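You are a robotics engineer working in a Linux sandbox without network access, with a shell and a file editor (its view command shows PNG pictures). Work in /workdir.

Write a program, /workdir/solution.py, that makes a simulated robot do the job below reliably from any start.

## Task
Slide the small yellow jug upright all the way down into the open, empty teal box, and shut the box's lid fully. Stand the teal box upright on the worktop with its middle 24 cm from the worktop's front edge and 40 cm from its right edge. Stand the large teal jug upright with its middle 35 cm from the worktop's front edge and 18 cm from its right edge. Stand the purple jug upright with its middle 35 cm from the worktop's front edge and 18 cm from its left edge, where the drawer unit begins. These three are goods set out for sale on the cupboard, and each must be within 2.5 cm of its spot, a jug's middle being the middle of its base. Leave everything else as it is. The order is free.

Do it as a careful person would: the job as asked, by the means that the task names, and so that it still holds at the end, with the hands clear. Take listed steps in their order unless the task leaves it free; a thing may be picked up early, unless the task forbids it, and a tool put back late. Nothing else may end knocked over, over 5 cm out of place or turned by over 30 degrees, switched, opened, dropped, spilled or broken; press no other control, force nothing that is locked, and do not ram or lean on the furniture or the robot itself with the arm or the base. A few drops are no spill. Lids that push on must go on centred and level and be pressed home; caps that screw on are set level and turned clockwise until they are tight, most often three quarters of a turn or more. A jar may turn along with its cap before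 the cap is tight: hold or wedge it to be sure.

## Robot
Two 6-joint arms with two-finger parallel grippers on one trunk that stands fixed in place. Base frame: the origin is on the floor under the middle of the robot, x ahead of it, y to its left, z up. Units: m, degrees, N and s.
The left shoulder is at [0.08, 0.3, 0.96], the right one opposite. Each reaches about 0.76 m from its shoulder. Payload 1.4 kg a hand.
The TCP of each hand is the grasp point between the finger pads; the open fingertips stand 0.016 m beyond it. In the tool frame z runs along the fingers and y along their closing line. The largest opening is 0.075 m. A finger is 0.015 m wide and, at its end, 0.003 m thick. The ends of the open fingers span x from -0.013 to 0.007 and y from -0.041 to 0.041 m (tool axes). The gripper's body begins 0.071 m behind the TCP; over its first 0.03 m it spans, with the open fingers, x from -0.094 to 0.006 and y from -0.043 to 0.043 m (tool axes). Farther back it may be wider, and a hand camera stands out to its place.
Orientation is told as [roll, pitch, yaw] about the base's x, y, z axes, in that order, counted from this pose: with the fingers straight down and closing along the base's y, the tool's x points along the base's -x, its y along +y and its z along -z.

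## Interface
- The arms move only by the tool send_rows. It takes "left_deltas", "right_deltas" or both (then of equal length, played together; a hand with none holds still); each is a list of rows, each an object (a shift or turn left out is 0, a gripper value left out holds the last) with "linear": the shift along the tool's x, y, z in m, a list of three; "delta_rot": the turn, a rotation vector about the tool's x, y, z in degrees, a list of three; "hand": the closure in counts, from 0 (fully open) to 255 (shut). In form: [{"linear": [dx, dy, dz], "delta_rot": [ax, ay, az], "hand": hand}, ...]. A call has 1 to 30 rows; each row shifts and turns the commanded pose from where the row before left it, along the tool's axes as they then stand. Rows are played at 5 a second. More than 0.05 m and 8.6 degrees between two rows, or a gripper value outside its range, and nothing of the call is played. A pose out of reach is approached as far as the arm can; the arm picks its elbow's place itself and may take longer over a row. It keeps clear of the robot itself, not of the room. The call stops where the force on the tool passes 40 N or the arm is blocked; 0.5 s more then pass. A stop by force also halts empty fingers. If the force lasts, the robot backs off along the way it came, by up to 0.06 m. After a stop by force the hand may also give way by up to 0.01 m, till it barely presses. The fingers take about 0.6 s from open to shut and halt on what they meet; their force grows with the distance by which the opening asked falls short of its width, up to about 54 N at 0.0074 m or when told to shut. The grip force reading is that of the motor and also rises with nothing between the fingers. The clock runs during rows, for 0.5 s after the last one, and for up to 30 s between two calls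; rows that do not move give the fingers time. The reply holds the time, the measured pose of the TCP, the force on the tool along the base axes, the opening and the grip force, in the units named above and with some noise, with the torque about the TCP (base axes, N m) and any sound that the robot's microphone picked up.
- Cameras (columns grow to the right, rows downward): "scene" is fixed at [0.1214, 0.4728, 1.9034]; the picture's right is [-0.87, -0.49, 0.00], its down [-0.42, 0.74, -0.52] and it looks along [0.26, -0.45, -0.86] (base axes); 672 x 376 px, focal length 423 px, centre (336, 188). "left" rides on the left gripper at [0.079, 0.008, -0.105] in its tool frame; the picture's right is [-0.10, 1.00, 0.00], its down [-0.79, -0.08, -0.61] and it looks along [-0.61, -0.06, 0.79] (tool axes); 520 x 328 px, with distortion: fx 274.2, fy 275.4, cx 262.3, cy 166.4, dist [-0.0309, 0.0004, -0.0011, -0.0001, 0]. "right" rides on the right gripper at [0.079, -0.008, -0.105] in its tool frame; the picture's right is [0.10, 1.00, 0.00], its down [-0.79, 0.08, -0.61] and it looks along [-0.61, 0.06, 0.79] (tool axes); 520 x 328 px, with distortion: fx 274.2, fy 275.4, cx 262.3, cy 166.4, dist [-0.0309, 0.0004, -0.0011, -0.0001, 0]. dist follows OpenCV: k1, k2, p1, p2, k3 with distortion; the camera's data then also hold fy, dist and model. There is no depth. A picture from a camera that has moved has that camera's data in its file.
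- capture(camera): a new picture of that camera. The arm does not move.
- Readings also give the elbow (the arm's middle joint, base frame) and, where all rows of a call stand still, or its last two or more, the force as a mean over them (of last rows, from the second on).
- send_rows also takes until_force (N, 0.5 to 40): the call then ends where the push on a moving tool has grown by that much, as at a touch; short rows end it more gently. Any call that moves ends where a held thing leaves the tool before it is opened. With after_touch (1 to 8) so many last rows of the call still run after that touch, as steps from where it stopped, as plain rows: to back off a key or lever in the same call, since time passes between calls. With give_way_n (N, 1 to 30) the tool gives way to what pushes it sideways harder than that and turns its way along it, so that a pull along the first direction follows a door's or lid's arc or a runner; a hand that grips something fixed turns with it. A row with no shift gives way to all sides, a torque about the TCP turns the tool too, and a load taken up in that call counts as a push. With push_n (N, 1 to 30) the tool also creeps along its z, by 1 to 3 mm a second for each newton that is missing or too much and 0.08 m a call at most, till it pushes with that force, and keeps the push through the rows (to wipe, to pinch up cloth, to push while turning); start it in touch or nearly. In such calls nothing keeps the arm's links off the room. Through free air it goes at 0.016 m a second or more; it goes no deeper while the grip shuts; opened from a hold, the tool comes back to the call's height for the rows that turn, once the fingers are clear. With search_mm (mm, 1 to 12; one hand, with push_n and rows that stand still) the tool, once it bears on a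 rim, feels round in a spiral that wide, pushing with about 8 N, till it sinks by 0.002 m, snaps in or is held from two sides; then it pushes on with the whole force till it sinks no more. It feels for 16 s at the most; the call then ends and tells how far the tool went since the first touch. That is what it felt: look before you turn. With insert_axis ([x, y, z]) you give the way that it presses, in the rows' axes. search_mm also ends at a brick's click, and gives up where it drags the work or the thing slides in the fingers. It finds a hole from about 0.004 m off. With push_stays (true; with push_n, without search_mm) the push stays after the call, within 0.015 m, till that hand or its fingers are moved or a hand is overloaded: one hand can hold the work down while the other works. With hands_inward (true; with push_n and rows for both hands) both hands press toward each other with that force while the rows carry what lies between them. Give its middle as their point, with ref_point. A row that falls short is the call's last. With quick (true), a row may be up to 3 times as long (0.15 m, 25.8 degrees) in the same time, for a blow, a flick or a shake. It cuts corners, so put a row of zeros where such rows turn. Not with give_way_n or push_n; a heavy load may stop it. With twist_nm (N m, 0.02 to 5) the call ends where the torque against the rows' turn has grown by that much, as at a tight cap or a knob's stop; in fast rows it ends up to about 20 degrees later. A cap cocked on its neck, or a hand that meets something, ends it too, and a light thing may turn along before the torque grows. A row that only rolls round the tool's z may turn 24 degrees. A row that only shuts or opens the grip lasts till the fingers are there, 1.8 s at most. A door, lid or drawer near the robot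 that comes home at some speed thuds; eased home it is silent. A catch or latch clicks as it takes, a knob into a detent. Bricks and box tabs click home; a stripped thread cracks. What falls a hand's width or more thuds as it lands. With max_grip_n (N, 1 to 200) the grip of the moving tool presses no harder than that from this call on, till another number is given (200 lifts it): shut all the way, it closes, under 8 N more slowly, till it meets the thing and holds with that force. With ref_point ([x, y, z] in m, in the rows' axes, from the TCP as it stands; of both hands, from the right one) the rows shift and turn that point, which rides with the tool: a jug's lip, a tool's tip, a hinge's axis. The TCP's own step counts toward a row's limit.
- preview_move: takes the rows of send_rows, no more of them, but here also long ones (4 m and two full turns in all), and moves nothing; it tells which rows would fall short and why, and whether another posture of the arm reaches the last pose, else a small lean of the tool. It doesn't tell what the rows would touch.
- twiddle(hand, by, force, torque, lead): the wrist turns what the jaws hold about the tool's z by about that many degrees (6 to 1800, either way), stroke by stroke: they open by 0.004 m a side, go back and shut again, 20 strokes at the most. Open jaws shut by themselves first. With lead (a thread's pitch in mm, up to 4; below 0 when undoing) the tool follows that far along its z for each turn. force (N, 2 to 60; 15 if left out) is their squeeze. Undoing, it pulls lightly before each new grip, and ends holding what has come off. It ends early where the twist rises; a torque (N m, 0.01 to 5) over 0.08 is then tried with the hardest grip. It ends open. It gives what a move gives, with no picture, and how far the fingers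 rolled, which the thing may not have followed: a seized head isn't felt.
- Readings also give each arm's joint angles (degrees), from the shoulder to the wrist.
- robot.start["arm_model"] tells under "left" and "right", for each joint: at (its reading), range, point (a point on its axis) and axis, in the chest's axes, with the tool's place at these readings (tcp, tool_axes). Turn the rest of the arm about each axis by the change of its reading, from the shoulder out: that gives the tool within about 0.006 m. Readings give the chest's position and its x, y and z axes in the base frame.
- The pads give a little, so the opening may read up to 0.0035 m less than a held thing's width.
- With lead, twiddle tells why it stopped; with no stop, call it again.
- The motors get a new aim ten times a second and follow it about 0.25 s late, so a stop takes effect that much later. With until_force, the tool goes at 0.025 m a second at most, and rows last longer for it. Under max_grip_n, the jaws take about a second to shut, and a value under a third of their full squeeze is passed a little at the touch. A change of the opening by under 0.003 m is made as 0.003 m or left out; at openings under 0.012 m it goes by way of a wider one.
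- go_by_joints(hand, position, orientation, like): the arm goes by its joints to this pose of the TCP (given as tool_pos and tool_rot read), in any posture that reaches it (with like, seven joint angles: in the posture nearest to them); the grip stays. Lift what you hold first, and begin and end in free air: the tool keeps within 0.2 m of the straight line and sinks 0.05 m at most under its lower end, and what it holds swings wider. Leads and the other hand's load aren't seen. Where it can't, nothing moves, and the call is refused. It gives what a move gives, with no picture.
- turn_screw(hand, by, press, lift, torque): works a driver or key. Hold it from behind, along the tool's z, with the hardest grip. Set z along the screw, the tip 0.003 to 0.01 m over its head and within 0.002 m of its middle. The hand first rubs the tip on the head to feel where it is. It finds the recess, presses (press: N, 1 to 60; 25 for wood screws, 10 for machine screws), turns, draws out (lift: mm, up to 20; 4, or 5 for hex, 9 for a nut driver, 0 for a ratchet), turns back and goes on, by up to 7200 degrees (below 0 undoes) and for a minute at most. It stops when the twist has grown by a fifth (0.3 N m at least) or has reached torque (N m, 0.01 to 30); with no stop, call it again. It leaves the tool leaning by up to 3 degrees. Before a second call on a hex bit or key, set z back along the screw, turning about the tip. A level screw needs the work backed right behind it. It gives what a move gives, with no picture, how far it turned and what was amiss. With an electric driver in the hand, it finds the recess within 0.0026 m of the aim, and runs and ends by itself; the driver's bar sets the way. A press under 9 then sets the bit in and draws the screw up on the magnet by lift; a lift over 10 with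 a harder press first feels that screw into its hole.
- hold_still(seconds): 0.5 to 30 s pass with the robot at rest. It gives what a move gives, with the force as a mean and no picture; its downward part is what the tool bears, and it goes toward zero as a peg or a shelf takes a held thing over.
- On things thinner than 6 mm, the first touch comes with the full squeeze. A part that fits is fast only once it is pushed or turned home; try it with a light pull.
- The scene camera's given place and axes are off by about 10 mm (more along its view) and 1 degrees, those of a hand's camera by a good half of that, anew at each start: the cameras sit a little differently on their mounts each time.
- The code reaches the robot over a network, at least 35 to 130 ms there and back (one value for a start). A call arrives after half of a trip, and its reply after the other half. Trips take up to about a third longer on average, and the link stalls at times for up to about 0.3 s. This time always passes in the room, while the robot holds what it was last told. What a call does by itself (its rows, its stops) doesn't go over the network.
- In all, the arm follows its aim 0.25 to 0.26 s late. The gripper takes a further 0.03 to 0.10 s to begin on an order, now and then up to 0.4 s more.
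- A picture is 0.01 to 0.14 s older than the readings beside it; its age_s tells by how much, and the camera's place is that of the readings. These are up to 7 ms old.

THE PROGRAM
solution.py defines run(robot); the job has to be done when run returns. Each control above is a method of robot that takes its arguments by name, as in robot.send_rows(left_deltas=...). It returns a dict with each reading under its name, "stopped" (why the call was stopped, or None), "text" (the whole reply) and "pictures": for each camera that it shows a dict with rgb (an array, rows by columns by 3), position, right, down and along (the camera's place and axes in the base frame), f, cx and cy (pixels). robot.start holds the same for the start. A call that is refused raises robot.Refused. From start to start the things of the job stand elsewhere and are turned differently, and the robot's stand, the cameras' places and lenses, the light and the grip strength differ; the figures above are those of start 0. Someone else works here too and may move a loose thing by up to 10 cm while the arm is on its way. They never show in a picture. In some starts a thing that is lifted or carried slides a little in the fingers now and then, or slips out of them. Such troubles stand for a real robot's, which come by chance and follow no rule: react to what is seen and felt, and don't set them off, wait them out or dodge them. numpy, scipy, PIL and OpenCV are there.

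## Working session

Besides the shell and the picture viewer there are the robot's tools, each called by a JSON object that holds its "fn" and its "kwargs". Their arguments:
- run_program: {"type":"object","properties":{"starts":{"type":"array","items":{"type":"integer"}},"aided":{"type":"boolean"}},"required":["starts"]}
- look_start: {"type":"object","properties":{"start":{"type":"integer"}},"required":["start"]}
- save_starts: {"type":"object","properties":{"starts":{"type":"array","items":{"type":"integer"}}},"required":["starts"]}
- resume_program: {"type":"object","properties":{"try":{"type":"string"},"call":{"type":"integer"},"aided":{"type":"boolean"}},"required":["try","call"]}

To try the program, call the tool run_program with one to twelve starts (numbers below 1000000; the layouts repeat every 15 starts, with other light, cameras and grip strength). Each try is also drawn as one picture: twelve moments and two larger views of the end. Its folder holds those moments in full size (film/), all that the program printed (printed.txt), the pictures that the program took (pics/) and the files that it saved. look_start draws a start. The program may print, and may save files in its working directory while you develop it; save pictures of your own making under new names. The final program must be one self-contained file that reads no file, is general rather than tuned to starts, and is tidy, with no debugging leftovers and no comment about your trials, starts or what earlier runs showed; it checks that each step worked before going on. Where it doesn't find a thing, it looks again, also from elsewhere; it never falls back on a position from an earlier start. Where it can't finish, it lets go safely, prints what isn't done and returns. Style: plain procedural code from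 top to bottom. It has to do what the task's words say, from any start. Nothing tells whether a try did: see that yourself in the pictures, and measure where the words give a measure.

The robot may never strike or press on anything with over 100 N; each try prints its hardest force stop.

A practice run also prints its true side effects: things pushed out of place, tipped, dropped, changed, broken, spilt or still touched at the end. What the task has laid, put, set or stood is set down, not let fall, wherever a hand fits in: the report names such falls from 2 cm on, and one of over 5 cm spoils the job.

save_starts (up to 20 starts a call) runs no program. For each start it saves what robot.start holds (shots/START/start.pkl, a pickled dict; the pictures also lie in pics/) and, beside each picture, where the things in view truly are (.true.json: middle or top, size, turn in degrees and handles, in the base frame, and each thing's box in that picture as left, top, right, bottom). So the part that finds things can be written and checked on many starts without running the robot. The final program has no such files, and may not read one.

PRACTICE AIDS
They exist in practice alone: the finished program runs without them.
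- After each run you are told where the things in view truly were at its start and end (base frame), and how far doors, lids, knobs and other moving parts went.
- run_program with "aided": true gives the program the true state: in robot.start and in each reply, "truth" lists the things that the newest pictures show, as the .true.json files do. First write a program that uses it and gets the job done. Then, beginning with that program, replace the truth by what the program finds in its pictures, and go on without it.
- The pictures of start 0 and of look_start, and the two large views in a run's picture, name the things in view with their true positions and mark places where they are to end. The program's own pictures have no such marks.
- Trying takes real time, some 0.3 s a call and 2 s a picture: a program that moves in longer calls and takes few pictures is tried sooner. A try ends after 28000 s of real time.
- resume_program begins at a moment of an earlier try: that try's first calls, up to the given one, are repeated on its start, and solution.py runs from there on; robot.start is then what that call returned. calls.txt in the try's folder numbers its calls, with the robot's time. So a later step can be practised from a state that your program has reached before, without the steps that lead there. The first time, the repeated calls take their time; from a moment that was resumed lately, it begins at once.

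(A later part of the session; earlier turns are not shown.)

```bash
cd /workdir; cat src/b_vision.py
```

```text
# ---------------------------------------------------------------- pictures
def make_view(camera, picture):
    """A picture with its camera and with maps that tell how much each pixel looks like each material."""
    rgb = picture["rgb"].astype(np.float32)
    pixels = rgb[::4, ::4].reshape(-1, 3)
    level = pixels.mean(1)
    grey = pixels[(level >= np.percentile(level, 45)) & (np.ptp(pixels, axis=1) < 0.3 * level)]
    white = np.median(grey, axis=0) if len(grey) > 50 else np.full(3, np.percentile(level, 70), np.float32)
    image = cv2.GaussianBlur(rgb / white, (0, 0), 0.8)
    red, green, blue = image.transpose(2, 0, 1)
    light = image.mean(2)
    a, b = red - (green + blue) / 2, (green - blue) * 0.866
    hue, strength = np.degrees(np.arctan2(b, a)), np.hypot(a, b) / (light + 0.12)

    def hue_near(centre, width):
        return ramp(np.abs(wrap(hue - centre)), width + 12, width)

    maps = {"yellow": hue_near(46, 14) * ramp(strength, 0.3, 0.6),
            "teal": hue_near(182, 18) * ramp(strength, 0.15, 0.4),
            "purple": hue_near(-42, 20) * ramp(strength, 0.12, 0.35),
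            "card": hue_near(40, 16) * ramp(strength, 0.1, 0.2) * ramp(strength, 0.75, 0.55),
            "dark": ramp(light, 0.5, 0.3), "light": light}
    maps["black"] = maps["dark"] * (1 - np.maximum.reduce([maps[k] for k in ("yellow", "teal", "purple", "card")]))
    maps["top"] = 5 * light
    maps.update({name + " lid": np.maximum(maps[name], maps["dark"]) for name in JUGS})
    left, _, right = np.linalg.svd(np.array([picture["right"], picture["down"], picture["along"]]).T)
    place, axes = np.array(picture["position"], float), left @ right
    if camera != "scene":
        point, tool = read_pose(camera)
        place, axes = (place - point) @ tool, tool.T @ axes
    return {"camera": camera, "image": image, "maps": maps, "play": np.zeros(6), "mount": (place, axes), "fits": {},
            "joints": {hand: joints_for(hand, *read_pose(hand)) for hand in SIDE},
            "gaps": {hand: finger_gap(hand) for hand in SIDE},
            "focus": np.array([picture["f"], picture.get("fy", picture["f"])]),
            "centre": np.array([picture["cx"], picture["cy"]]) - 0.5, "lens": picture.get("dist", np.zeros(5))}


def hand_in(view, hand, x=None):
    """True pose of a hand when a picture was taken."""
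    play = view["play"] if x is None else x[SLOT["play"]]
    q = view["joints"][hand] + np.degrees(play) * (hand == view["camera"])
    return true_pose(hand, q, (world["x"] if x is None else x)[SLOT[hand]])


def eye_of(view, x=None):
    """True place and axes of a picture's camera."""
    error = (world["x"] if x is None else x)[SLOT[view["camera"]]]
    place, axes = view["mount"]
    if view["camera"] == "scene":
        return place + error[3:], turn(error[:3]) @ axes
    point, tool = hand_in(view, view["camera"], x)
    return point + tool @ (place + error[9:12]), tool @ turn(error[6:9]) @ axes


def project(view, eye, points):
    local = (points - eye[0]) @ eye[1]
    u, v = (np.clip(local[..., i] / np.maximum(local[..., 2], 0.005), -2.5, 2.5) for i in (0, 1))
    k1, k2, p1, p2 = view["lens"][:4]
    r2 = u * u + v * v
    scale = 1 + k1 * r2 + k2 * r2 * r2
    return np.stack([u * scale + 2 * p1 * u * v + p2 * (r2 + 2 * u * u),
                     v * scale + p1 * (r2 + 2 * v * v) + 2 * p2 * u * v], -1) * view["focus"] + view["centre"]


def sample(image, pixels, outside=0.0):
    flat = pixels.astype(np.float32).reshape(-1, pixels.shape[-2], 2)
    parts = [cv2.remap(image, flat[i:i + 30000], None, cv2.INTER_LINEAR, borderValue=outside)
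             for i in range(0, len(flat), 30000)]
    return np.concatenate(parts).reshape(pixels.shape[:-1] + image.shape[2:])


def open_sight(view, eye, name="top", behind_too=False):
    """1 where neither the robot nor a nearer thing hides the named thing, else 0."""
    shapes = [hull @ axes_of(other).T + place_of(other)[0] for other in others(name) for hull in hulls(other)]
    if name != "top" and not behind_too:
        away = np.linalg.norm(place_of(name)[0] + 0.09 * UP - eye[0]) * (name in world["known"])
        shapes = [points for points in shapes if np.linalg.norm((points.min(0) + points.max(0)) / 2 - eye[0]) < away]
    for hand in SIDE:
        point, axes = hand_in(view, hand)
        shapes += [hull @ axes.T + point for hull in hand_hulls(view["gaps"][hand])]
        if hand != view["camera"]:
            corners = np.vstack([arm_at(hand, view["joints"][hand])[2], point + axes @ [-0.044, 0, -0.11]])
            ball = 0.045 * np.vstack([np.eye(3), -np.eye(3)])
            shapes += [np.vstack([a + ball, b + ball]) for a, b in zip(corners, corners[1:])]
            shapes.append(lattice([0, 0.095], [-0.015, 0.015], [-0.12, -0.09]) @ axes.T + point)
    clear = np.ones(view["image"].shape[:2], np.float32)
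    for points in shapes:
        if ((points - eye[0]) @ eye[1][:, 2]).min() > 0.015:
            cv2.fillConvexPoly(clear, cv2.convexHull(np.round(project(view, eye, points)).astype(np.int32)), 0)
    clear[[0, -1]] = clear[:, [0, -1]] = 0
    return cv2.erode(clear, np.ones((3, 3), np.uint8))


# ---------------------------------------------------------------- finding a thing in a picture
def patches(name, eye):
    """Spots of a thing's coloured surfaces that face an eye given in its frame: (material, points, area of each)."""
    if name != "box":
        height = JUGS[name][1]
        around, z = lattice(np.arcsin(np.linspace(-0.85, 0.85, 7)),
                            np.r_[np.linspace(0.09, 0.79, 11) * height, height - 0.005]).T
        points = direction(heading_of(eye) + np.degrees(around)) * jug_radius(name, z)[:, None] + z[:, None] * UP
        return [(name, points, 1.0)]
    across, along = np.linspace(-0.045, 0.045, 6), np.linspace(-0.065, 0.065, 7)
    lid = lid_axes(world["lid"])
    on_lid = lattice(along, across + 0.051, [0]) @ lid.T + HINGE
    faces = [("teal", on_lid, lid[:, 2], 3.5), ("card", on_lid, -lid[:, 2], 3.5),
             ("teal", np.vstack([lattice(along, [BOX_W], [0.012]),
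                                 lattice([-0.062], [BOX_W], np.linspace(0.03, 0.18, 8))]), np.array([0, 1, 0]), 3)]
    if world["lid"] > 60:
        faces.append(("card", lattice(along, across, [BOX_H]), UP, 3.5))
    for end in (1, -1):
        points = lattice([end * BOX_L], across, np.linspace(0.008, 0.18, 11))
        printed = (np.abs(points[:, 1]) < 0.04) & (np.abs(points[:, 2] - 0.068) < 0.042)
        faces.append(("teal", points[~printed], np.array([end, 0, 0]), 3))
    seen = [(material, points, area * normal @ (eye - points[0]) / np.linalg.norm(eye - points[0]))
            for material, points, normal, area in faces]
    return [face for face in seen if face[2] > 0.1]


def match_scores(view, eye, name, middles, heading, clear):
    """How well the picture's colours fit the thing at each of these places, from -1 to 1."""
    axes = about(2, heading)
    total, weight = np.zeros(len(middles)), 1e-6
    sights = heading_of(eye[0] - middles) // 12
    for sight in np.unique(sights):
        group = sights == sight
        faces = patches(name, (eye[0] - middles[group].mean(0)) @ axes)
        weight = sum(len(points) * area for _, points, area in faces) + 1e-6
        for material, points, area in faces:
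            own = view["maps"][material]
            vote = (own - 0.7 * (1 - own) * (1 - view["maps"]["black"])) * clear
            pixels = project(view, eye, middles[group, None] + points @ axes.T)
            total[group] += area * sample(vote, pixels).sum(1) / weight
    return total


def outline(name, eye):
    """Edges of a thing as seen from an eye given in its frame: points, tangents (mm), outward ways, inner material."""
    edges = []

    def add(points, tangent, outward, material):
        edges.append((points, np.broadcast_to(tangent, points.shape), np.broadcast_to(outward, points.shape),
                      np.full(len(points), material, "U10")))

    x_axis, y_axis, _ = np.eye(3)
    if name == "top":
        along, across = np.arange(0.03, WIDTH - 0.02, 0.02), np.arange(0.02, DEPTH - 0.02, 0.02)
        add(lattice([-0.007], along, [0]), 10 * y_axis, -x_axis, "top")
        add(lattice([DEPTH], along[::2], [0]), 20 * y_axis, x_axis, "top")
        add(lattice(across, [0.002], [0]), 10 * x_axis, -y_axis, "top")
        add(lattice(across, [WIDTH], [0]), 10 * x_axis, y_axis, "top")
    elif name == "box":
        away, dense = np.linalg.norm(eye), 2 if np.hypot(eye[0], eye[1]) < 0.25 else 1
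        along, across = np.linspace(-0.064, 0.064, 12), np.linspace(-0.044, 0.044, 10 * dense)
        heights = np.linspace(0.012, 0.182, 14 * dense)
        for end in (1, -1):
            if end * eye[0] > BOX_L + 0.12 * away:
                add(lattice([end * BOX_L], across, [0]), y_axis, -UP, "teal")
                if world["lid"] > 60:
                    add(lattice([end * BOX_L], across, [BOX_H - 0.0014]), y_axis, UP, "teal")
                add(lattice([end * BOX_L], [-BOX_W + 0.0015], heights), UP, -y_axis, "teal")
                if eye[1] < BOX_W + 0.05 * away or end > 0:
                    add(lattice([end * BOX_L], [BOX_W - 0.001], heights), UP, y_axis, "teal")
        if -eye[0] > BOX_L + 0.3 * away:                        # the white panel printed on the near end
            add(lattice([-BOX_L], 0.6 * across[::2], [0.111]), y_axis, -UP, "teal")
            for side in (1, -1):
                add(lattice([-BOX_L], [side * 0.036], np.linspace(0.045, 0.1, 5)), UP, -side * y_axis, "teal")
        if eye[1] > BOX_W + 0.12 * away:                        # the left side, with its teal foot and band
            add(lattice(along, [BOX_W], [0]), x_axis, -UP, "teal")
            add(lattice([-0.048], [BOX_W], heights[3 * dense:]), UP, x_axis, "teal")
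        if abs(eye[1]) > BOX_W + 0.2 * away and eye[0] < BOX_L:
            add(lattice([BOX_L], [np.sign(eye[1]) * BOX_W], np.linspace(0.05, 0.18, 6)), UP, x_axis, "any")
        if world["lid"] > 60 and eye[2] > BOX_H + 0.15 * away:
            add(lattice(along, [BOX_W - 0.002], [BOX_H]), x_axis, y_axis, "card")
            for end in (1, -1):
                add(lattice([end * (BOX_L - 0.002)], across, [BOX_H]), y_axis, end * x_axis, "card")
        lid = lid_axes(world["lid"])
        facing = lid[:, 2] @ (eye - HINGE) / np.linalg.norm(eye - HINGE)
        if abs(facing) > 0.2:
            for end in (1, -1) if abs(eye[0]) < 0.4 * away else ():
                add(lattice([end * BOX_L], np.linspace(0.01, 0.09, 5), [0]) @ lid.T + HINGE, lid[:, 1], end * x_axis,
                    "teal" if facing > 0 else "card")
            if facing > 0 and eye[1] < -BOX_W:
                add(lattice(along, [0], [0]) + HINGE, x_axis, -lid[:, 1], "teal")
    else:
        radius, height, lid = JUGS[name]
        away, toward = np.hypot(eye[0], eye[1]), heading_of(eye)
        z = np.linspace(0.1, 0.81, 20) * height
        r, slope = jug_radius(name, z), (jug_radius(name, z + 0.003) - jug_radius(name, z - 0.003)) / 0.006
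        cosine = (r + slope * (eye[2] - z)) / away
        z, r, slope, cosine = (values[np.abs(cosine) < 0.85] for values in (z, r, slope, cosine))
        for side in (1, -1):
            out = direction(toward + side * np.degrees(np.arccos(cosine)))
            add(out * r[:, None] + z[:, None] * UP, UP + out * slope[:, None], out, name)
            out = direction(toward + side * np.degrees(np.arccos(min(lid / away, 1))))
            add(out * (lid + 0.0003) + np.outer(height - np.array([0.009, 0.005, 0.001]), UP), UP, out, name + " lid")
        near = direction(toward + np.linspace(-55, 55, 12))
        rim = -near if eye[2] > height + 0.003 else near
        for out, r, z, way, material in ((near, 0.97 * radius, 0, -1, "dark"),
                                         (near, 0.9 * lid, 0.834 * height, 1, name),
                                         (near, lid, height - 0.0127, -1, name + " lid"),
                                         (rim, lid - 0.0005, height + 0.0028, 1, name + " lid")):
            add(out * r + z * UP, np.cross(UP, out), way * UP, material)
    return [np.concatenate(column) for column in zip(*edges)] if edges else None


def find_edges(view, eye, edges, middle, axes, reach, clear):
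    """For each point of an outline: the edge nearby in the picture, its normal, if it is found, if it is in sight."""
    points, tangents, outward, materials = edges
    points = points @ axes.T + middle
    pixels = project(view, eye, points)
    along = project(view, eye, points + 1e-3 * tangents @ axes.T) - pixels
    normals = along[:, ::-1] * [1, -1] / (np.linalg.norm(along, axis=1, keepdims=True) + 1e-9)
    normals *= np.sign(np.sum(normals * (project(view, eye, points + 1e-3 * outward @ axes.T) - pixels), 1))[:, None]
    steps = np.arange(-reach - 3, reach + 3.1, 0.5)
    probes = pixels[:, None] + steps[:, None] * normals[:, None] + np.linspace(-1, 1, 7)[:, None, None, None] * along[:, None]
    colours = sample(view["image"], probes).mean(0)
    change = np.linalg.norm(colours[:, 7:-5] - colours[:, 5:-7], axis=2)
    inside = np.zeros(colours.shape[:2])
    for material in set(materials) - {"any"}:
        inside[materials == material] = sample(view["maps"][material], probes[:, materials == material]).mean(0)
    free = sample(clear, probes).min(0) * ((points - eye[0]) @ eye[1][:, 2] > 0.03)[:, None]
    hidden = sample(view["maps"]["black"], probes[3])[:, 12:] * (materials != "top")[:, None]
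    fits = np.clip(inside[:, 2:-10] - inside[:, 11:-1] + 0.5 * (materials == "any")[:, None], 0, 1) * (1 - hidden)
    score = change * fits * free[:, 3:-9] * free[:, 9:-3] * np.exp(-0.5 * (steps[6:-6] / reach) ** 2)
    rows, best = np.arange(len(points)), np.clip(score.argmax(1), 1, score.shape[1] - 2)
    for _ in range(2):
        best += (change[rows, best + 1] > change[rows, best]) * 1 - (change[rows, best - 1] > change[rows, best])
        best = np.clip(best, 1, score.shape[1] - 2)
    before, peak, after = (change[rows, best + k] for k in (-1, 0, 1))
    offset = steps[6:-6][best] + 0.5 * np.clip(0.5 * (before - after) / np.minimum(before - 2 * peak + after, -1e-6), -1, 1)
    return pixels + offset[:, None] * normals, normals, score.max(1) > 0.035, free[:, len(steps) // 2] > 0.5


def fit_pose(view, eye, name, middle, axes, doubt, clear, reaches):
    """Fit a thing's pose to its edges. doubt: how far each turn and shift may stray. None if it doesn't fit."""
    change = np.zeros(6)
    for reach in reaches:
        now = middle + change[3:], turn(change[:3]) @ axes
        edges = outline(name, (eye[0] - now[0]) @ now[1])
        if edges is None:
            return None
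        found, normals, valid, in_sight = find_edges(view, eye, edges, *now, reach, clear)

        def misses(c):
            return np.sum((project(view, eye, edges[0] @ (turn(c[:3]) @ axes).T + middle + c[3:]) - found) * normals, 1)

        for _ in range(3):
            miss = misses(change)
< truncated 87 characters > / 1e-5
            weights = valid / ((reach / 4) ** 2 + miss ** 2)
            normal = slopes.T @ (slopes * weights[:, None]) + np.diag(doubt ** -2.0)
            change = change - np.linalg.solve(normal, slopes.T @ (weights * miss) + change / doubt ** 2)
    pixel = np.linalg.norm(middle + 0.1 * UP - eye[0]) / view["focus"][0]
    good = valid & (np.abs(misses(change)) < max(1.2, 0.0012 / pixel))
    if good.sum() < (10 if name == "top" else max(22, 0.42 * in_sight.sum())):
        return None
    return {"middle": middle + change[3:], "axes": turn(change[:3]) @ axes, "points": edges[0][good],
            "found": found[good], "normals": normals[good], "noise": 4.0 if name == "top" else max(1.2, 0.002 / pixel),
            "strong": good.sum() >= max(40, 0.6 * in_sight.sum()), "share": good.sum() / max(in_sight.sum(), 1)}


def camera_doubt(view):
    """How uncertain the direction of a picture's camera still is, in radians."""
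    x = world["x"].copy()
    x[SLOT["play"]] = 0
    axes, used = eye_of(view, x)[1], np.arange(len(x))[SLOT[view["camera"]]]
    slopes = np.stack([turn_vector(eye_of(view, x + 1e-4 * np.eye(len(x))[i])[1] @ axes.T) for i in used], 1) / 1e-4
    return np.sqrt(np.trace(slopes @ world["cover"][np.ix_(used, used)] @ slopes.T)) + 0.006


def locate(view, name, shaky):
    """Fit a thing in a picture: where it is thought to be, and, if it stands, wherever its colours show nearby."""
    eye, (middle, heading) = eye_of(view), place_of(name)
    clear = open_sight(view, eye, name)
    if name == "top":
        first = int(np.clip(2 * shaky * view["focus"][0], 4, 12))
        return fit_pose(view, eye, name, middle, axes_of(name), np.array([0.003] * 3 + [0.006, 0.006, 0.003]), clear,
                        (first, 4, 3))
    away = np.linalg.norm(middle + 0.1 * UP - eye[0])
    first = int(np.clip(0.014 * view["focus"][0] / away, 5, 24))
    lean = 0.1 if name in world["held"] else shaky
    doubt = np.array([lean, lean, 0.25 if name == "box" else 1e-4, 0.02, 0.02, shaky * away + 0.002 + 0.05 * lean])
    guesses = [(middle, axes_of(name) @ about(2, 0 if name == "box" else -heading))]
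    if name in world["held"]:
        point, tool = hand_in(view, world["held"][name][0])
        for swing in (turn(np.radians(degrees) * tool[:, 1]) for degrees in (-18, -9, 9, 18)):
            guesses.append((point + swing @ (middle - point), swing @ guesses[0][1]))
    else:
        span = np.arange(-0.13, 0.131, 0.01)
        middles = middle + lattice(span, span, np.linspace(-1.2, 1.2, 5) * shaky * away if shaky * away > 0.012 else [0])
        turns = np.array([0, -14, 14, -28, 28] if name == "box" else [0])
        scores = np.array([match_scores(view, eye, name, middles, (heading + t) * (name == "box"), clear)
                           - 0.2 * np.linalg.norm(middles - middle, axis=1) - 0.001 * abs(t) for t in turns])
        row, column = np.unravel_index(scores.argmax(), scores.shape)
        if scores[row, column] < 0.1:
            return None
        guesses.append((middles[column], about(2, (heading + turns[row]) * (name == "box"))))
    fits = [fit_pose(view, eye, name, *guess, doubt, clear, (first, int(0.6 * first) + 1, 4, 3, 3)) for guess in guesses]
    return max((fit for fit in fits if fit), key=lambda fit: len(fit["points"]) * fit["share"], default=None)


# ---------------------------------------------------------------- the estimate
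def loosened(cover, name, doubt):
    """The covariance with all that is known of one thing forgotten."""
    cover = cover.copy()
    cover[SLOT[name], :] = cover[:, SLOT[name]] = 0
    cover[SLOT[name], SLOT[name]] = np.diag(np.square(doubt))
    return cover


def set_place(name, middle, heading, doubt=0.01):
    """Note that a thing now stands about here."""
    world["x"][SLOT[name]] = middle[0], middle[1], TOP, 0, 0, np.radians(heading)
    world["cover"] = loosened(world["cover"], name, np.minimum(DOUBTS[name], [doubt] * 5 + [10 * doubt]))
    world["known"].add(name)


def linearised(misses, names, x):
    miss = misses(x)
    slopes = np.zeros((len(miss), len(x)))
    for i in np.concatenate([np.arange(len(x))[SLOT[name]] for name in names]):
        slopes[:, i] = (misses(x + 1e-5 * np.eye(len(x))[i]) - miss) / 1e-5
    return miss - slopes @ x, slopes


def explained(model, x0, cover):
    """The estimate that best explains a linearised measurement, its covariance, and how badly it does."""
    miss, slopes = model
    known = np.linalg.inv(cover)
    normal = slopes.T @ slopes + known
    x = x0 - np.linalg.solve(normal, slopes.T @ (miss + slopes @ x0))
    return x, np.linalg.inv(normal), np.sum((miss + slopes @ x) ** 2) + (x - x0) @ known @ (x - x0)


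def learn(view, fits):
    """Improve the estimate by the things fitted in a picture. Returns those that agree with the rest."""
    def edge_misses(x, eye, name):
        fit, state = fits[name], x[SLOT[name]]
        axes = turn([*state[3:5], 0]) if name in JUGS else axes_of(name, x)
        pixels = project(view, eye, fit["points"] @ axes.T + state[:3])
        return np.sum((pixels - fit["found"]) * fit["normals"], 1) / fit["noise"]

    def misses(x):
        eye = eye_of(view, x)
        return np.concatenate([edge_misses(x, eye, name) for name in fits])

    x0, cover = world["x"].copy(), loosened(world["cover"], "play", PLAY)
    x0[SLOT["play"]] = 0
    for name in THINGS:
        cover[SLOT[name], SLOT[name]] += np.diag([0.0004, 0.0004, 0, 0, 0, 0.004]) ** 2
    while fits:
        names, loose, x = [view["camera"], "play", *fits], cover, x0
        movable = [name for name in fits if name != "top" and name not in world["held"]]
        for name in movable:
            loose = loosened(loose, name, ANYWHERE)
        for _ in range(3):
            model = linearised(misses, names, x)
            x = explained(model, x0, loose)[0]
        errors = {name: np.sqrt(np.mean(edge_misses(x, eye_of(view, x), name) ** 2)) for name in fits}
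        worst = max(errors, key=errors.get)
        if errors[worst] > 1.0 or (x - x0) @ np.linalg.solve(loose, x - x0) > 60:
            del fits[worst]
            continue
        x, spread, cost = explained(model, x0, cover)
        gains = {name: cost - explained(model, x0, loosened(cover, name, ANYWHERE))[2] for name in movable}
        moved = max(gains, key=gains.get, default=None)
        if moved and gains[moved] > 25:
            if fits[moved]["strong"]:
                cover = loosened(cover, moved, ANYWHERE)
            else:
                del fits[moved]
            continue
        world["x"], world["cover"], _ = explained(linearised(misses, names, x), x0, cover)
        view["play"] = world["x"][SLOT["play"]].copy()
        break
    return fits


def take(camera):
    return make_view(camera, world["robot"].capture(camera=camera)["pictures"][camera])


def study(view, names=THINGS + ("top",)):
    """Find things in a picture and learn from them."""
    shaky = camera_doubt(view)
    fits = {name: locate(view, name, shaky) for name in names if name in world["known"]}
    view["fits"] = learn(view, {name: fit for name, fit in fits.items() if fit})
    return view


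def spot_things(views):
    """First places of the things not yet known, by their colours in all these pictures together."""
    xs, ys = np.arange(0.28, 1.0, 0.0125), np.arange(-0.7, 0.55, 0.0125)
    middles = lattice(xs, ys, [TOP])
    for name in THINGS:
        if name in world["known"] or (name == "yellow" and world["packed"]):
            continue
        total = 0
        for view in views:
            eye = eye_of(view)
            clear = open_sight(view, eye, name)
            if name == "box" and "teal" in world["known"]:
                clear = np.minimum(clear, open_sight(view, eye))
            score = match_scores(view, eye, name, middles, 0, clear).reshape(len(xs), len(ys))
            size = 3 if view["camera"] == "scene" else 7
            total = total + cv2.dilate(score, np.ones((size, size), np.uint8)) + 0.2 * score
        for other in world["known"] - {"top"}:
            total[np.linalg.norm(middles - place_of(other)[0], axis=1).reshape(total.shape) < 0.08] = 0
        if total.max() > 0.45:
            set_place(name, middles[total.argmax()], 0 if name == "box" else 180, 0.04)


def learn_fingers(hand, views):
    """The open fingers are what stays dark in all pictures of a hand; their tips tell how its camera sits."""
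    light = np.max([view["maps"]["light"] for view in views], axis=0)
    view, tips, found = views[-1], np.array([[0.0055, -0.0395, 0.016], [0.0055, 0.0395, 0.016]]), []
    labels = cv2.connectedComponents(cv2.morphologyEx((light < 0.58).astype(np.uint8), cv2.MORPH_OPEN, np.ones((3, 3))))[1]
    fingers = np.isin(labels, [k for k in np.unique(labels[-1]) if k and np.sum(labels == k) > 4000])

    def tip_pixels(x):
        point, axes = hand_in(view, hand, x)
        return project(view, eye_of(view, x), point + tips @ axes.T)

    for u, v in np.round(tip_pixels(world["x"])).astype(int):
        rows, columns = np.nonzero(fingers[v - 45:v + 45, u - 45:u + 45])
        if len(rows) == 0 or rows.min() == 0:
            return False
        found.append([columns[rows <= rows.min() + 2].mean() + u - 45, rows.min() - 0.5 + v - 45])
    x = world["x"]
    for _ in range(3):
        x, cover, cost = explained(linearised(lambda x: (tip_pixels(x) - found).ravel() / 0.7, [hand], x),
                                   world["x"], world["cover"])
    if cost < 30:
        world["x"], world["cover"] = x, cover
    return cost < 30


def find_handle(name, views, trust=0.4):
    """Turn the estimate of a jug's handle to where the pictures show it; trust is the weight of the old one."""
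    headings = np.arange(-180, 180, 3.0)
    middle, line = place_of(name)[0], handle_line(name)[1:]
    points = middle + line @ np.swapaxes(about(2, headings), 1, 2)
    total = np.zeros(len(headings))
    for view in views:
        eye = eye_of(view)
        clear = open_sight(view, eye, name)
        body = np.zeros_like(clear)
        hull = project(view, eye, hulls(name)[0] + middle)
        cv2.fillConvexPoly(body, cv2.convexHull(np.round(hull).astype(np.int32)), 1)
        pixels = project(view, eye, points)
        beside = 0.011 * np.cross(UP, (middle - eye[0]) / np.linalg.norm((middle - eye[0])[:2]))
        light = view["maps"]["light"]
        flanks = np.minimum(*(sample(light, project(view, eye, points + side * beside)) for side in (1, -1)))
        darker = ramp(1 - sample(light, pixels) / (flanks + 1e-3), 0.05, 0.35)
        coloured = sample(view["maps"][name], pixels)
        in_front = np.sum((points - middle)[..., :2] * (eye[0] - points)[..., :2], -1) > 0
        vote = np.where(sample(body, pixels) > 0.5, in_front * (1.5 * darker - 0.5),
                        np.maximum(coloured, darker) * 1.6 - 1 + sample(view["maps"]["black"], pixels) * (1 - darker))
        total += np.mean(vote * sample(clear, pixels), 1) * (0.6 if view["camera"] == "scene" else 1)
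    total = total + 0.5 * (np.roll(total, 1) + np.roll(total, -1))
    total -= trust * ramp(np.abs(wrap(headings - place_of(name)[1])), 0, 30)
    world["x"][SLOT[name]][5] = np.radians(headings[total.argmax()])


def find_lid(views):
    """Turn the estimate of the box's lid to the angle that the pictures show; tells whether they show it."""
    angles = np.r_[0:12:1.5, 12:171:3]
    total, middle, axes = np.zeros(len(angles)), place_of("box")[0], axes_of("box")
    corners = np.array([[-1, -1, 0], [1, -1, 0], [1, 1, 0], [-1, 1, 0]])
    for view in views:
        eye = eye_of(view)
        clear = open_sight(view, eye, "box", behind_too=True)
        weight = clear * (np.linalg.norm(middle + HINGE - eye[0]) / view["focus"][0]) ** 2 / (2 * BOX_L * LID)

        def area(points):
            pixels = np.round(8 * project(view, eye, points @ axes.T + middle)).astype(np.int32)
            return cv2.fillConvexPoly(np.zeros(clear.shape, np.uint8), pixels, 1, shift=3) > 0

        mouth = area(corners * [BOX_L, BOX_W, 0] + BOX_H * UP)
        votes = {material: (view["maps"][material] - 0.5) * weight for material in ("teal", "card")}
        for k, lid in enumerate(lid_axes(angles)):
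            cover = area((corners * [BOX_L, LID / 2, 0] + [0, LID / 2, 0]) @ lid.T + HINGE)
            outer = lid[:, 2] @ ((eye[0] - middle) @ axes - HINGE) > 0
            total[k] += votes["teal" if outer else "card"][cover].sum() - votes["teal"][mouth & ~cover].sum()
    shown, best = total.max() - np.median(total) > 0.1, angles[total.argmax()]
    if shown and (best < 60 or abs(best - world["lid"]) > 15):
        world["lid"] = best
    return shown


def spot_worktop(views):
    """First place of the worktop: round the things, where its bright top gives way to something darker."""
    xs, ys = np.arange(0.15, 1.15, 0.002), np.arange(-0.8, 0.7, 0.002)
    points = lattice(xs, ys, [TOP]).reshape(len(xs), len(ys), 3)
    places = np.array([place_of(name)[0] for name in world["known"] - {"top"}])
    maps = []
    for view in views:
        eye = eye_of(view)
        pixels = project(view, eye, points)
        usable = open_sight(view, eye) * (1 - np.maximum.reduce([view["maps"][name] for name in JUGS]))
        maps.append((np.log(sample(view["maps"]["light"], pixels) + 0.15),
                     (sample(usable, pixels) > 0.9) & ((points - eye[0]) @ eye[1][:, 2] > 0.03)))

    def near_edge(axis, values, size, band):
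        """Where, along an axis, the brightness rises and then, one size on, falls."""
        total, count = 0, 0
        for light, usable in maps:
            light, usable = (m[:, band] if axis == 0 else m[band].T for m in (light, usable))
            both = np.roll(usable, 3, 0) & np.roll(usable, -3, 0)
            rise = sum(np.roll(light, -k, 0) - np.roll(light, k, 0) for k in (1, 2, 3)) / 3
            total, count = total + np.sum(np.clip(rise, -0.3, 0.3) * both, 1), count + both.sum(1)
        rise = cv2.GaussianBlur((total / (count + 30))[None], (0, 0), 1.5)[0]
        possible = (values < places[:, axis].min() - 0.02) & (values + size > places[:, axis].max() + 0.02)
        return values[np.argmax(np.where(possible, rise - np.interp(values + size, values, rise), -9))]

    front = near_edge(0, xs, DEPTH + 0.007, (ys > places[:, 1].min()) & (ys < places[:, 1].max())) + 0.007
    right = near_edge(1, ys, WIDTH - 0.002, (xs > front + 0.02) & (xs < front + DEPTH - 0.02)) - 0.002
    set_place("top", (front, right), 0, 0.012)


def begin(robot):
    start = robot.start
    chest = np.array(start["chest position"])
    world.update(robot=robot, reading=start, x=np.zeros(ENDS[-1]), known=set(), held={}, packed=False, lid=LID_OPEN,
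                 cover=np.diag(np.concatenate(list(DOUBTS.values())) ** 2),
                 shoulder={hand: chest + start["arm_model"][hand]["point"][0] * np.array([1, 1, 0]) for hand in SIDE})
    world["command"] = {hand: read_pose(hand) for hand in SIDE}
```

```bash
cd /workdir; cat src/c_motion.py
```

```text
# ---------------------------------------------------------------- planning
# A pose is (x, y, z, heading, tilt) of the TCP as it truly is; a path is a list of poses joined by straight lines.
POSE_SCALE = np.array([1, 1, 1, 0.003, 0.003])     # a degree counts as so many metres
ARM_BALLS = 17


def pose_of(point, heading, tilt):
    return np.array([*point, heading, tilt], float)


def pose_now(hand):
    point, axes = hand_pose(hand)
    heading = heading_of(np.cross(axes[:, 1], UP))
    return pose_of(point, heading, np.degrees(np.arctan2(axes[:, 2] @ direction(heading), -axes[2, 2])))


def shifted(pose, up=0.0, ahead=0.0, along=0.0):
    """Poses moved up, ahead (level) and along the fingers."""
    moved = np.array(pose, float)
    moved[..., :3] += up * UP + ahead * direction(moved[..., 3]) + along * tool_axes(moved[..., 3], moved[..., 4])[..., 2]
    return moved


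def arm_balls(hand, q, gap):
    """Balls (centres, radii) that fill the fingers (the first eight), the gripper, its camera and the forearm."""
    finger = np.array([[0, 0.002, 0.01, 0.008], [-0.002, 0.004, -0.012, 0.01], [-0.008, 0.008, -0.035, 0.014],
                       [-0.014, 0.012, -0.06, 0.02]]) + [0, gap / 2, 0, 0]
    balls = np.vstack([finger, finger * [1, -1, 1, 1],
                       [[-0.022, 0.028, -0.095, 0.03], [-0.022, -0.028, -0.095, 0.03], [-0.06, 0, -0.1, 0.042],
                        [-0.044, 0, -0.16, 0.045], [0.04, 0, -0.105, 0.014], [0.079, 0, -0.105, 0.02]]])
    point, axes, corners = arm_at(hand, q + np.degrees(world["x"][SLOT[hand]][:6]))
    forearm = corners[..., 1:2, :] + np.array([[0.4], [0.7], [1.0]]) * (corners[..., 2:3, :] - corners[..., 1:2, :])
    centres = np.concatenate([point[..., None, :] + balls[:, :3] @ np.swapaxes(axes, -1, -2), forearm], -2)
    return centres + world["x"][SLOT[hand]][12:15], np.r_[balls[:, 3], 0.04, 0.04, 0.045]


def thing_balls(name):
    """Balls (centres, radii) that fill a thing, in its own frame."""
    if name == "box":
        walls = np.vstack([lattice([-0.058, 0.058], [-0.037, 0.037], [0.02, 0.1, 0.175]),
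                           lattice([0], [-0.033, 0.033], [0.02, 0.1, 0.175]),
                           lattice([-0.058, 0.058], [0], [0.02, 0.1, 0.175])])
        lid = lattice([-0.062, 0, 0.062], [0.045, 0.092], [-0.002]) @ lid_axes(world["lid"]).T + HINGE
        return np.vstack([walls, lid]), np.r_[[0.021] * len(walls), [0.016] * len(lid)]
    radius, height, lid = JUGS[name]
    z = height * np.array([0.3, 0.56, 0.84])
    foot = (radius - 0.014) * direction(np.arange(0, 360, 40)) + 0.012 * UP
    return (np.vstack([np.outer(z, UP), foot, handle_line(name, 5)[1:]]),
            np.r_[np.maximum(jug_radius(name, z), lid) + 0.003, [0.016] * 9, [0.008] * 4])


def filled(hand, poses, gap):
    """Balls (centres, radii) that fill an arm and, after it, its load at these poses; and the joints' room."""
    axes = tool_axes(poses[..., 3], poses[..., 4])
    q, room = joints_to_read(hand, poses[..., :3], axes)
    centres, radii = arm_balls(hand, q, gap)
    for name, (holder, offset, turned) in world["held"].items():
        if holder == hand:
            points, sizes = thing_balls(name)
            points = poses[..., None, :3] + (offset + points @ turned.T) @ np.swapaxes(axes, -1, -2)
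            centres, radii = np.concatenate([centres, points], -2), np.r_[radii, sizes]
    return centres, radii, room


def leeway(hand, poses, touching=None, gap=None):
    """For each pose: the least distance of the arm and its load from everything else, and the joints' room."""
    centres, radii, room = filled(hand, poses, finger_gap(hand) if gap is None else gap)
    front = place_of("top")[0][0] if "top" in world["known"] else 0.3
    x, y, z = np.moveaxis(centres, -1, 0)
    over_top = np.hypot(np.maximum(z - TOP, 0), np.maximum(front - 0.02 - x, 0))
    over_top[..., ARM_BALLS:] = 1
    gaps = np.minimum.reduce([over_top, front + DEPTH - x, np.hypot(x + 0.02, y) - 0.09]) - radii
    for name in others(*world["held"]):
        distance = distance_to(name, centres) - radii
        if name == touching:
            distance[..., :8] = 1
        gaps = np.minimum(gaps, distance)
    other = OTHER[hand]
    for centre, radius in zip(*(part[[2, 6, 8, 9, 11, 13, 15, 16]] for part in
                                arm_balls(other, joints_for(other, *read_pose(other)), finger_gap(other)))):
        gaps = np.minimum(gaps, np.linalg.norm(centres - centre, axis=-1) - radii - radius - 0.015)
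    return gaps.min(-1), room


def waypoints(hand, start, goal, level):
    """Poses that a path may lead through. A level path keeps its load over the worktop; any load stays upright."""
    spread = np.random.default_rng(0).random((2400, 5))
    ends = np.where(spread[:, :1] < 0.5, start, goal)
    if level:
        front, right, _ = place_of("top")[0]
        nodes = [front + 0.04, right + 0.06, goal[2], -80, goal[4]] + spread * [0.33, WIDTH - 0.12, 0, 160, 0]
        nodes[:, 3] = np.where(spread[:, 2] < 0.7, ends[:, 3] + nodes[:, 3] / 3, nodes[:, 3])
        for _, offset, _ in world["held"].values():
            nodes[:, :2] -= (tool_axes(nodes[:, 3], nodes[:, 4]) @ offset)[:, :2]
        return nodes
    nodes = [0.18, SIDE[hand] * 0.2 - 0.42, 0.98, -80, 10] + spread * [0.5, 0.84, 0.32, 160, 65]
    nodes[::2] = (ends + (spread[::-1] - [0.75, 0.5, 0.2, 0.5, 0.4]) * [0.24, 0.16, 0.18, 40, 30])[::2]
    if any(holder == hand for holder, _, _ in world["held"].values()):
        nodes[:, 2] = np.clip(nodes[:, 2], min(start[2], goal[2]) + 0.02, max(start[2], goal[2]) + 0.005)
        nodes[:, 4] = start[4] + (goal[4] - start[4]) * ramp(nodes[:, 2], start[2], goal[2] + 1e-6)
    return nodes


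def route(hand, start, goal, level=False, gap=None):
    """A short path between two poses that keeps well clear of everything, or None."""
    ends = leeway(hand, np.array([start, goal]), gap=gap)[0]
    least, steps = min(0.008, ends.min() - 0.003), np.linspace(0, 1, 17)[:, None]

    def costs(origin, targets):
        gaps, room = leeway(hand, origin + steps * (targets - origin)[:, None], gap=gap)
        length = np.linalg.norm((targets - origin) * POSE_SCALE, axis=1)
        tight = np.mean(ramp(gaps, 0.035, 0) ** 2, axis=1)
        blocked = (gaps.min(1) < least) | (room[:, 2:].min(1) < 1)
        return np.where(blocked, np.inf, 0.04 + length * (1 + 10 * tight)), tight

    cost, tight = costs(start, goal[None])
    if cost[0] < np.inf and tight[0] < 0.03 + 0.3 * ramp(ends.min(), 0.035, 0) ** 2:
        return [goal]
    nodes = waypoints(hand, start, goal, level)
    gaps, room = leeway(hand, nodes, gap=gap)
    nodes = np.vstack([start, goal, nodes[(gaps > 0.012) & (room > 3)][:300]])
    remaining = 1.4 * np.linalg.norm((nodes - goal) * POSE_SCALE, axis=1)
    best, parent, waiting = np.r_[0, np.full(len(nodes) - 1, np.inf)], {}, np.ones(len(nodes), bool)
    while True:
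        ranks = np.where(waiting, best + remaining, np.inf)
        node = ranks.argmin()
        if ranks[node] == np.inf:
            return None
        if node == 1:
            break
        waiting[node] = False
        near = np.argsort(np.linalg.norm((nodes - nodes[node]) * POSE_SCALE, axis=1) + 9 * ~waiting)[:50]
        near = np.union1d(near[waiting[near]], [1])
        for target, cost in zip(near, best[node] + costs(nodes[node], nodes[near])[0]):
            if cost < best[target]:
                best[target], parent[target] = cost, node
    path = [1]
    while parent[path[0]]:
        path.insert(0, parent[path[0]])
    return list(nodes[path])


# ---------------------------------------------------------------- moving
def follow_loads():
    """Move the estimate of a held thing along with its hand; it may have slid or swung in the fingers."""
    for name, (hand, offset, turned) in world["held"].items():
        point, axes = hand_pose(hand)
        lean = np.cross(UP, axes @ turned[:, 2])
        world["x"][SLOT[name]] = *(point + axes @ offset), *lean[:2], np.radians(heading_of(axes @ turned[:, 0]))
        shifts = np.c_[axes.T * [[0.005], [0.002], [0.005]], np.zeros((3, 3))]
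        swings = axes.T * [[0.02], [0.07], [0.02]]
        doubts = np.vstack([shifts, np.c_[np.cross(swings, axes @ offset), swings]])
        world["cover"] = loosened(world["cover"], name, np.zeros(6))
        world["cover"][SLOT[name], SLOT[name]] = doubts.T @ doubts


def hold_at(name, point, axes):
    """How a thing would sit in a hand with this pose: its middle and its axes in the tool's frame."""
    return (place_of(name)[0] - point) @ axes, axes.T @ axes_of(name)


def note_hold(hand, name):
    world["held"][name] = hand, *hold_at(name, *hand_pose(hand))


def play(hand, rows, **options):
    """Send rows and keep track of the commanded pose; tells whether they all ran."""
    for first in range(0, len(rows), 30):
        world["reading"] = world["robot"].send_rows(**{hand + "_deltas": rows[first:first + 30]}, **options)
        follow_loads()
        if world["reading"]["stopped"] or any("out of reach" in key for key in world["reading"]):
            world["command"][hand] = read_pose(hand)
            return False
    point, axes = world["command"][hand]
    for row in rows:
        point, axes = point + axes @ row.get("linear", [0, 0, 0]), axes @ turn(np.radians(row.get("delta_rot", [0, 0, 0])))
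    world["command"][hand] = point, axes
    return True


def command_poses(hand, points, axes_list, **options):
    """Take the commanded pose through these poses, a row each where the step allows it."""
    rows, (point, axes) = [], world["command"][hand]
    for target, target_axes in zip(points, axes_list):
        shift, spin = target - point, turn_vector(axes.T @ target_axes)
        parts = int(max(np.linalg.norm(shift) / 0.045, np.linalg.norm(spin) / 0.14)) + 1
        for _ in range(parts):
            rows.append({"linear": (shift @ axes / parts).tolist(), "delta_rot": np.degrees(spin / parts).tolist()})
            axes = axes @ turn(spin / parts)
        point = target
    return play(hand, rows, **options)


def strain(hand):
    """How far each joint's command lies ahead of its reading (degrees): the soft joints trail under load."""
    return joints_for(hand, *world["command"][hand]) - joints_for(hand, *read_pose(hand))


def drive(hand, path, speed=0.15, ahead=None, **options):
    """Take a hand along a path, starting and ending gently, with the command so far ahead as to make up for the
    joints' present strain; tells whether nothing stopped it."""
    path = np.array([pose_now(hand), *path])
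    marks = np.r_[0, np.cumsum(np.linalg.norm(np.diff(path, axis=0) * POSE_SCALE, axis=1) + 1e-6)]
    count = int(np.ceil(marks[-1] / (0.2 * speed)))
    weights = np.minimum(1, np.minimum(np.arange(count + 2) + 1, count + 2 - np.arange(count + 2)) / 3) if count > 1 else [1]
    shares = np.cumsum(weights) / np.sum(weights)
    poses = np.stack([np.interp(shares * marks[-1], marks, column) for column in path.T], 1)
    q = joints_to_read(hand, poses[:, :3], tool_axes(poses[:, 3], poses[:, 4]))[0]
    q = q + np.clip(strain(hand) if ahead is None else ahead, -4, 4)
    return command_poses(hand, *arm_at(hand, np.clip(q, JOINTS_LOW, JOINTS_HIGH))[:2], **options)


def relax(hand):
    """Bring the command back to where the hand is, so that it presses on nothing."""
    command_poses(hand, *([part] for part in read_pose(hand)))


def settle(hand, goal, within=0.0015):
    """Make up for the soft joints, in free air, till the hand is at its goal."""
    for _ in range(3):
        if np.linalg.norm((pose_now(hand) - goal) * POSE_SCALE * [1, 1, 1, 0.3, 0.3]) < within or not drive(hand, [goal]):
            break


def go(hand, goal, speed=0.17, within=0.004):
    """Take a hand to a pose by a clear path."""
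    path = route(hand, pose_now(hand), goal)
    if path is None:
        raise Trouble(f"there is no clear way for the {hand} hand")
    if not drive(hand, path, speed) and np.linalg.norm(pose_now(hand)[:3] - goal[:3]) > 0.015:
        raise Trouble(f"the {hand} hand was stopped on its way")
    settle(hand, goal, within)


def set_fingers(hand, gap, force=200):
    """Open the fingers to this gap, or shut them (0) with at most this force; returns the gap they end at."""
    row = {"hand": int(round(255 * (1 - gap / 0.075)))}
    play(hand, [row] * (3 if gap else 6), max_grip_n=force)
    return finger_gap(hand)
```

```bash
cd /workdir; cat src/d_look.py; cat src/z_dev.py
```

```text
# ---------------------------------------------------------------- looking round
def home(hand):
    return np.array([0.24, 0.3 * SIDE[hand], 1.12, -12 * SIDE[hand], 33])


def go_home(hand):
    if np.linalg.norm((pose_now(hand) - home(hand)) * POSE_SCALE) > 0.03:
        go(hand, home(hand), within=0.02)


def vantage(hand, name, height, heading, distance):
    """A free pose from which a hand's camera sees a thing, as near as may be to this heading and distance."""
    point = place_of(name)[0] + height * UP
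    off, farther, tilt = lattice([0, -12, 12, -25, 25, -40, 40, -60, 60], [0, -0.04, 0.05, 0.1, 0.18], [42, 34, 26, 50, 58]).T
    eyes = point - (distance + farther)[:, None] * tool_axes(heading + off, tilt + 30)[..., 2]
    poses = np.c_[eyes - tool_axes(heading + off, tilt) @ [0.079, 0, -0.105], heading + off, tilt]
    gaps, room = leeway(hand, poses, gap=0.075)
    cost = np.abs(off) / 25 + np.abs(farther) / 0.06 + np.abs(tilt - 42) / 16 + 8 * ramp(gaps, 0.04, 0.01)
    for other in others(name, *world["held"]):
        sight = eyes[:, None] + np.linspace(0, 0.9, 15)[:, None] * (point - eyes)[:, None]
        cost += 4 * ramp(distance_to(other, sight).min(1), 0.035, -0.01)
    return poses[np.argmin(cost + 99 * ((room < 6) | (gaps < 0.01)))]


def look(*cameras):
    """Take a picture with each camera and bring the estimate up to date; returns the things that were seen."""
    views = [study(take(camera)) for camera in cameras]
    seen = {name for view in views for name in view["fits"]}
    for name in seen & set(JUGS) - set(world["held"]):
        find_handle(name, [view for view in views if name in view["fits"]])
    for name in seen & set(world["held"]):
        note_hold(world["held"][name][0], name)
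    world["views"] = views
    return seen


def survey():
    """Find the things and the worktop, and learn how the cameras and arms are off."""
    views = {hand: [] for hand in SIDE}
    for hand, side in SIDE.items():
        views[hand].append(take(hand))
        if pose_now(hand)[2] < 1.0:
            drive(hand, [np.array([0.24, 0.3 * side, 1.0, 0, 12])], 0.2)
        for pose in ([0.24, 0.2 * side, 1.08, -30 * side, 27], [0.26, 0.17 * side, 1.15, -25 * side, 42], home(hand)):
            drive(hand, [np.array(pose)], 0.2)
            views[hand].append(take(hand))
        if not world["known"]:
            learn_fingers(hand, views[hand])
    views = [take("scene"), *(views[hand][k] for k in (3, 2, 1) for hand in SIDE)]
    world["known"] &= {"top"}
    spot_things(views)
    if not others():
        raise Trouble("none of the things was found")
    for view in views:
        study(view)
    if "top" not in world["known"]:
        spot_worktop(views)
        for view in views:
            study(view, ["top"])
    world["known"] &= {name for view in views for name in view["fits"]} | {"top"}
    for name in others("box"):
        find_handle(name, views, trust=0)
    if "box" in world["known"]:
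        find_lid(views)
    return views
# ---- DEV ONLY
import pickle as _pk, time as _time, traceback as _tb
np.set_printoptions(precision=4,suppress=True,linewidth=250)
_log=[];_txt=open('log.txt','w')
def note(*a):
    _txt.write(' '.join(str(v) for v in a)+'\n');_txt.flush()
_N={'small vacuum jug':'yellow','medium vacuum jug':'purple','large vacuum jug':'teal','small jug box':'box'}
def _truth(tr):
    out={};d={o['name']:o for o in tr}
    for k,n in _N.items():
        if k in d:
            o=d[k];y=o['yaw'];c=np.array(o['centre'])
            if n!='box': c=c-0.0165*direction(y)
            else: y=wrap(y+180)
            out[n]=(np.array([c[0],c[1],o['foot_top_z'][0]]),y,o['tilt'])
    for k,n in (('small jug lid','ylid'),('medium jug lid','plid'),('large jug lid','tlid')):
        if k in d: out[n]=(np.array(d[k]['centre']),d[k]['yaw'],d[k]['tilt'])
    if 'small jug box lid' in d: out['lid']=d['small jug box lid']['now']
    return out
def est(): return ' '.join(f"{n[:2]}({place_of(n)[0][0]:.3f},{place_of(n)[0][1]:.3f},{place_of(n)[0][2]:.3f},{place_of(n)[1]:.0f})" for n in THINGS+('top',) if n in world['known'])
def tru(): return ' '.join(f"lid={v}" if n=='lid' else f"{n[:2]}({v[0][0]:.3f},{v[0][1]:.3f},{v[0][2]:.3f},{v[1]:.0f},t{v[2]})" for n,v in world.get('truth',{}).items())
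class _Spy:
    def __init__(s,r): s.r=r;s.start=r.start
    def capture(s,camera):
        r=s.r.capture(camera=camera)
        if 'truth' in r: world['truth']=_truth(r['truth'])
        snap={k:(v.copy() if hasattr(v,'copy') else v) for k,v in world.items() if k not in('robot','reading','views')}
        _log.append((camera,r,{k:v for k,v in world['reading'].items() if k not in('pictures','text')},snap));s.n=getattr(s,'n',0)+1
        return r
    def send_rows(s,**k):
        r=s.r.send_rows(**k);s.n=getattr(s,'n',0)+1;world['reading']=r
        for h in SIDE:
            if h+'_deltas' in k:
                extra=[(a+': '+str(b))[:70] for a,b in r.items() if ' ' in a and 'joint angles' not in a and 'chest' not in a and 'joints allow' not in a and not a.startswith(OTHER[h]) and 'mean force' not in a and 'stopped in' not in a]+[str(r[a]) for a in r if a.startswith('sound') or a.startswith('hear')];P=pose_now(h)
                note(f"  #{s.n} t{r['time']:.0f} {h[0]}{len(k[h+'_deltas'])} ({P[0]:.3f},{P[1]:.3f},{P[2]:.3f},{P[3]:.1f},{P[4]:.1f}) F"+','.join(f'{v:.0f}' for v in r.get(h+'_mean force',r[h+'_contact_force'])),f"g{r[h+'_finger_gap']*1000:.1f}/{r[h+'_gripper_force']:.0f}",(r['stopped'] or '')[:75],*extra)
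        return r
    def __getattr__(s,a):
        if a=='n': raise AttributeError
        s.n=getattr(s,'n',0)+1
        return getattr(s.r,a)
_play=play
def play(hand,rows,**o):
    r=_play(hand,rows,**o)
    _txt.seek(_txt.tell()-1);note(' S'+','.join(f'{v:.1f}' for v in strain(hand)));return r
_study=study;_shown={}
def study(view,*a):
    v=_study(view,*a);out=[]
    for n in THINGS:
        if n in world['known']:
            p,h=place_of(n)
            if n not in _shown or np.linalg.norm(p-_shown[n][0])>0.004 or abs(wrap(h-_shown[n][1]))>4:
                _shown[n]=(p,h);out.append(f"{n[:2]}({p[0]:.3f},{p[1]:.3f},{p[2]:.3f},{h:.0f},t{np.degrees(np.arccos(axes_of(n)[2,2])):.0f})")
    for n,t in world.get('truth',{}).items():
        k=f"lid={t}" if n=='lid' else f"{n[:2]}({t[0][0]:.3f},{t[0][1]:.3f},{t[0][2]:.3f},{wrap(t[1]):.0f},t{t[2]})"
        if _shown.get('T'+n)!=k and n not in('plid','tlid'): _shown['T'+n]=k;out.append('T:'+k)
    note('LOOK',len(_log)-1,v['camera'][0],' '.join(f"{k[:2]}{len(f['points'])}/{f['share']*100:.0f}" for k,f in v['fits'].items()),'|',*out)
    return v
_run=run
def run(robot):
    t=_time.time()
    try: _run(_Spy(robot))
    except Exception: note(_tb.format_exc());print(_tb.format_exc()[-600:])
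    finally:
        _pk.dump(_log,open('log.pkl','wb'));note('real',_time.time()-t)
```

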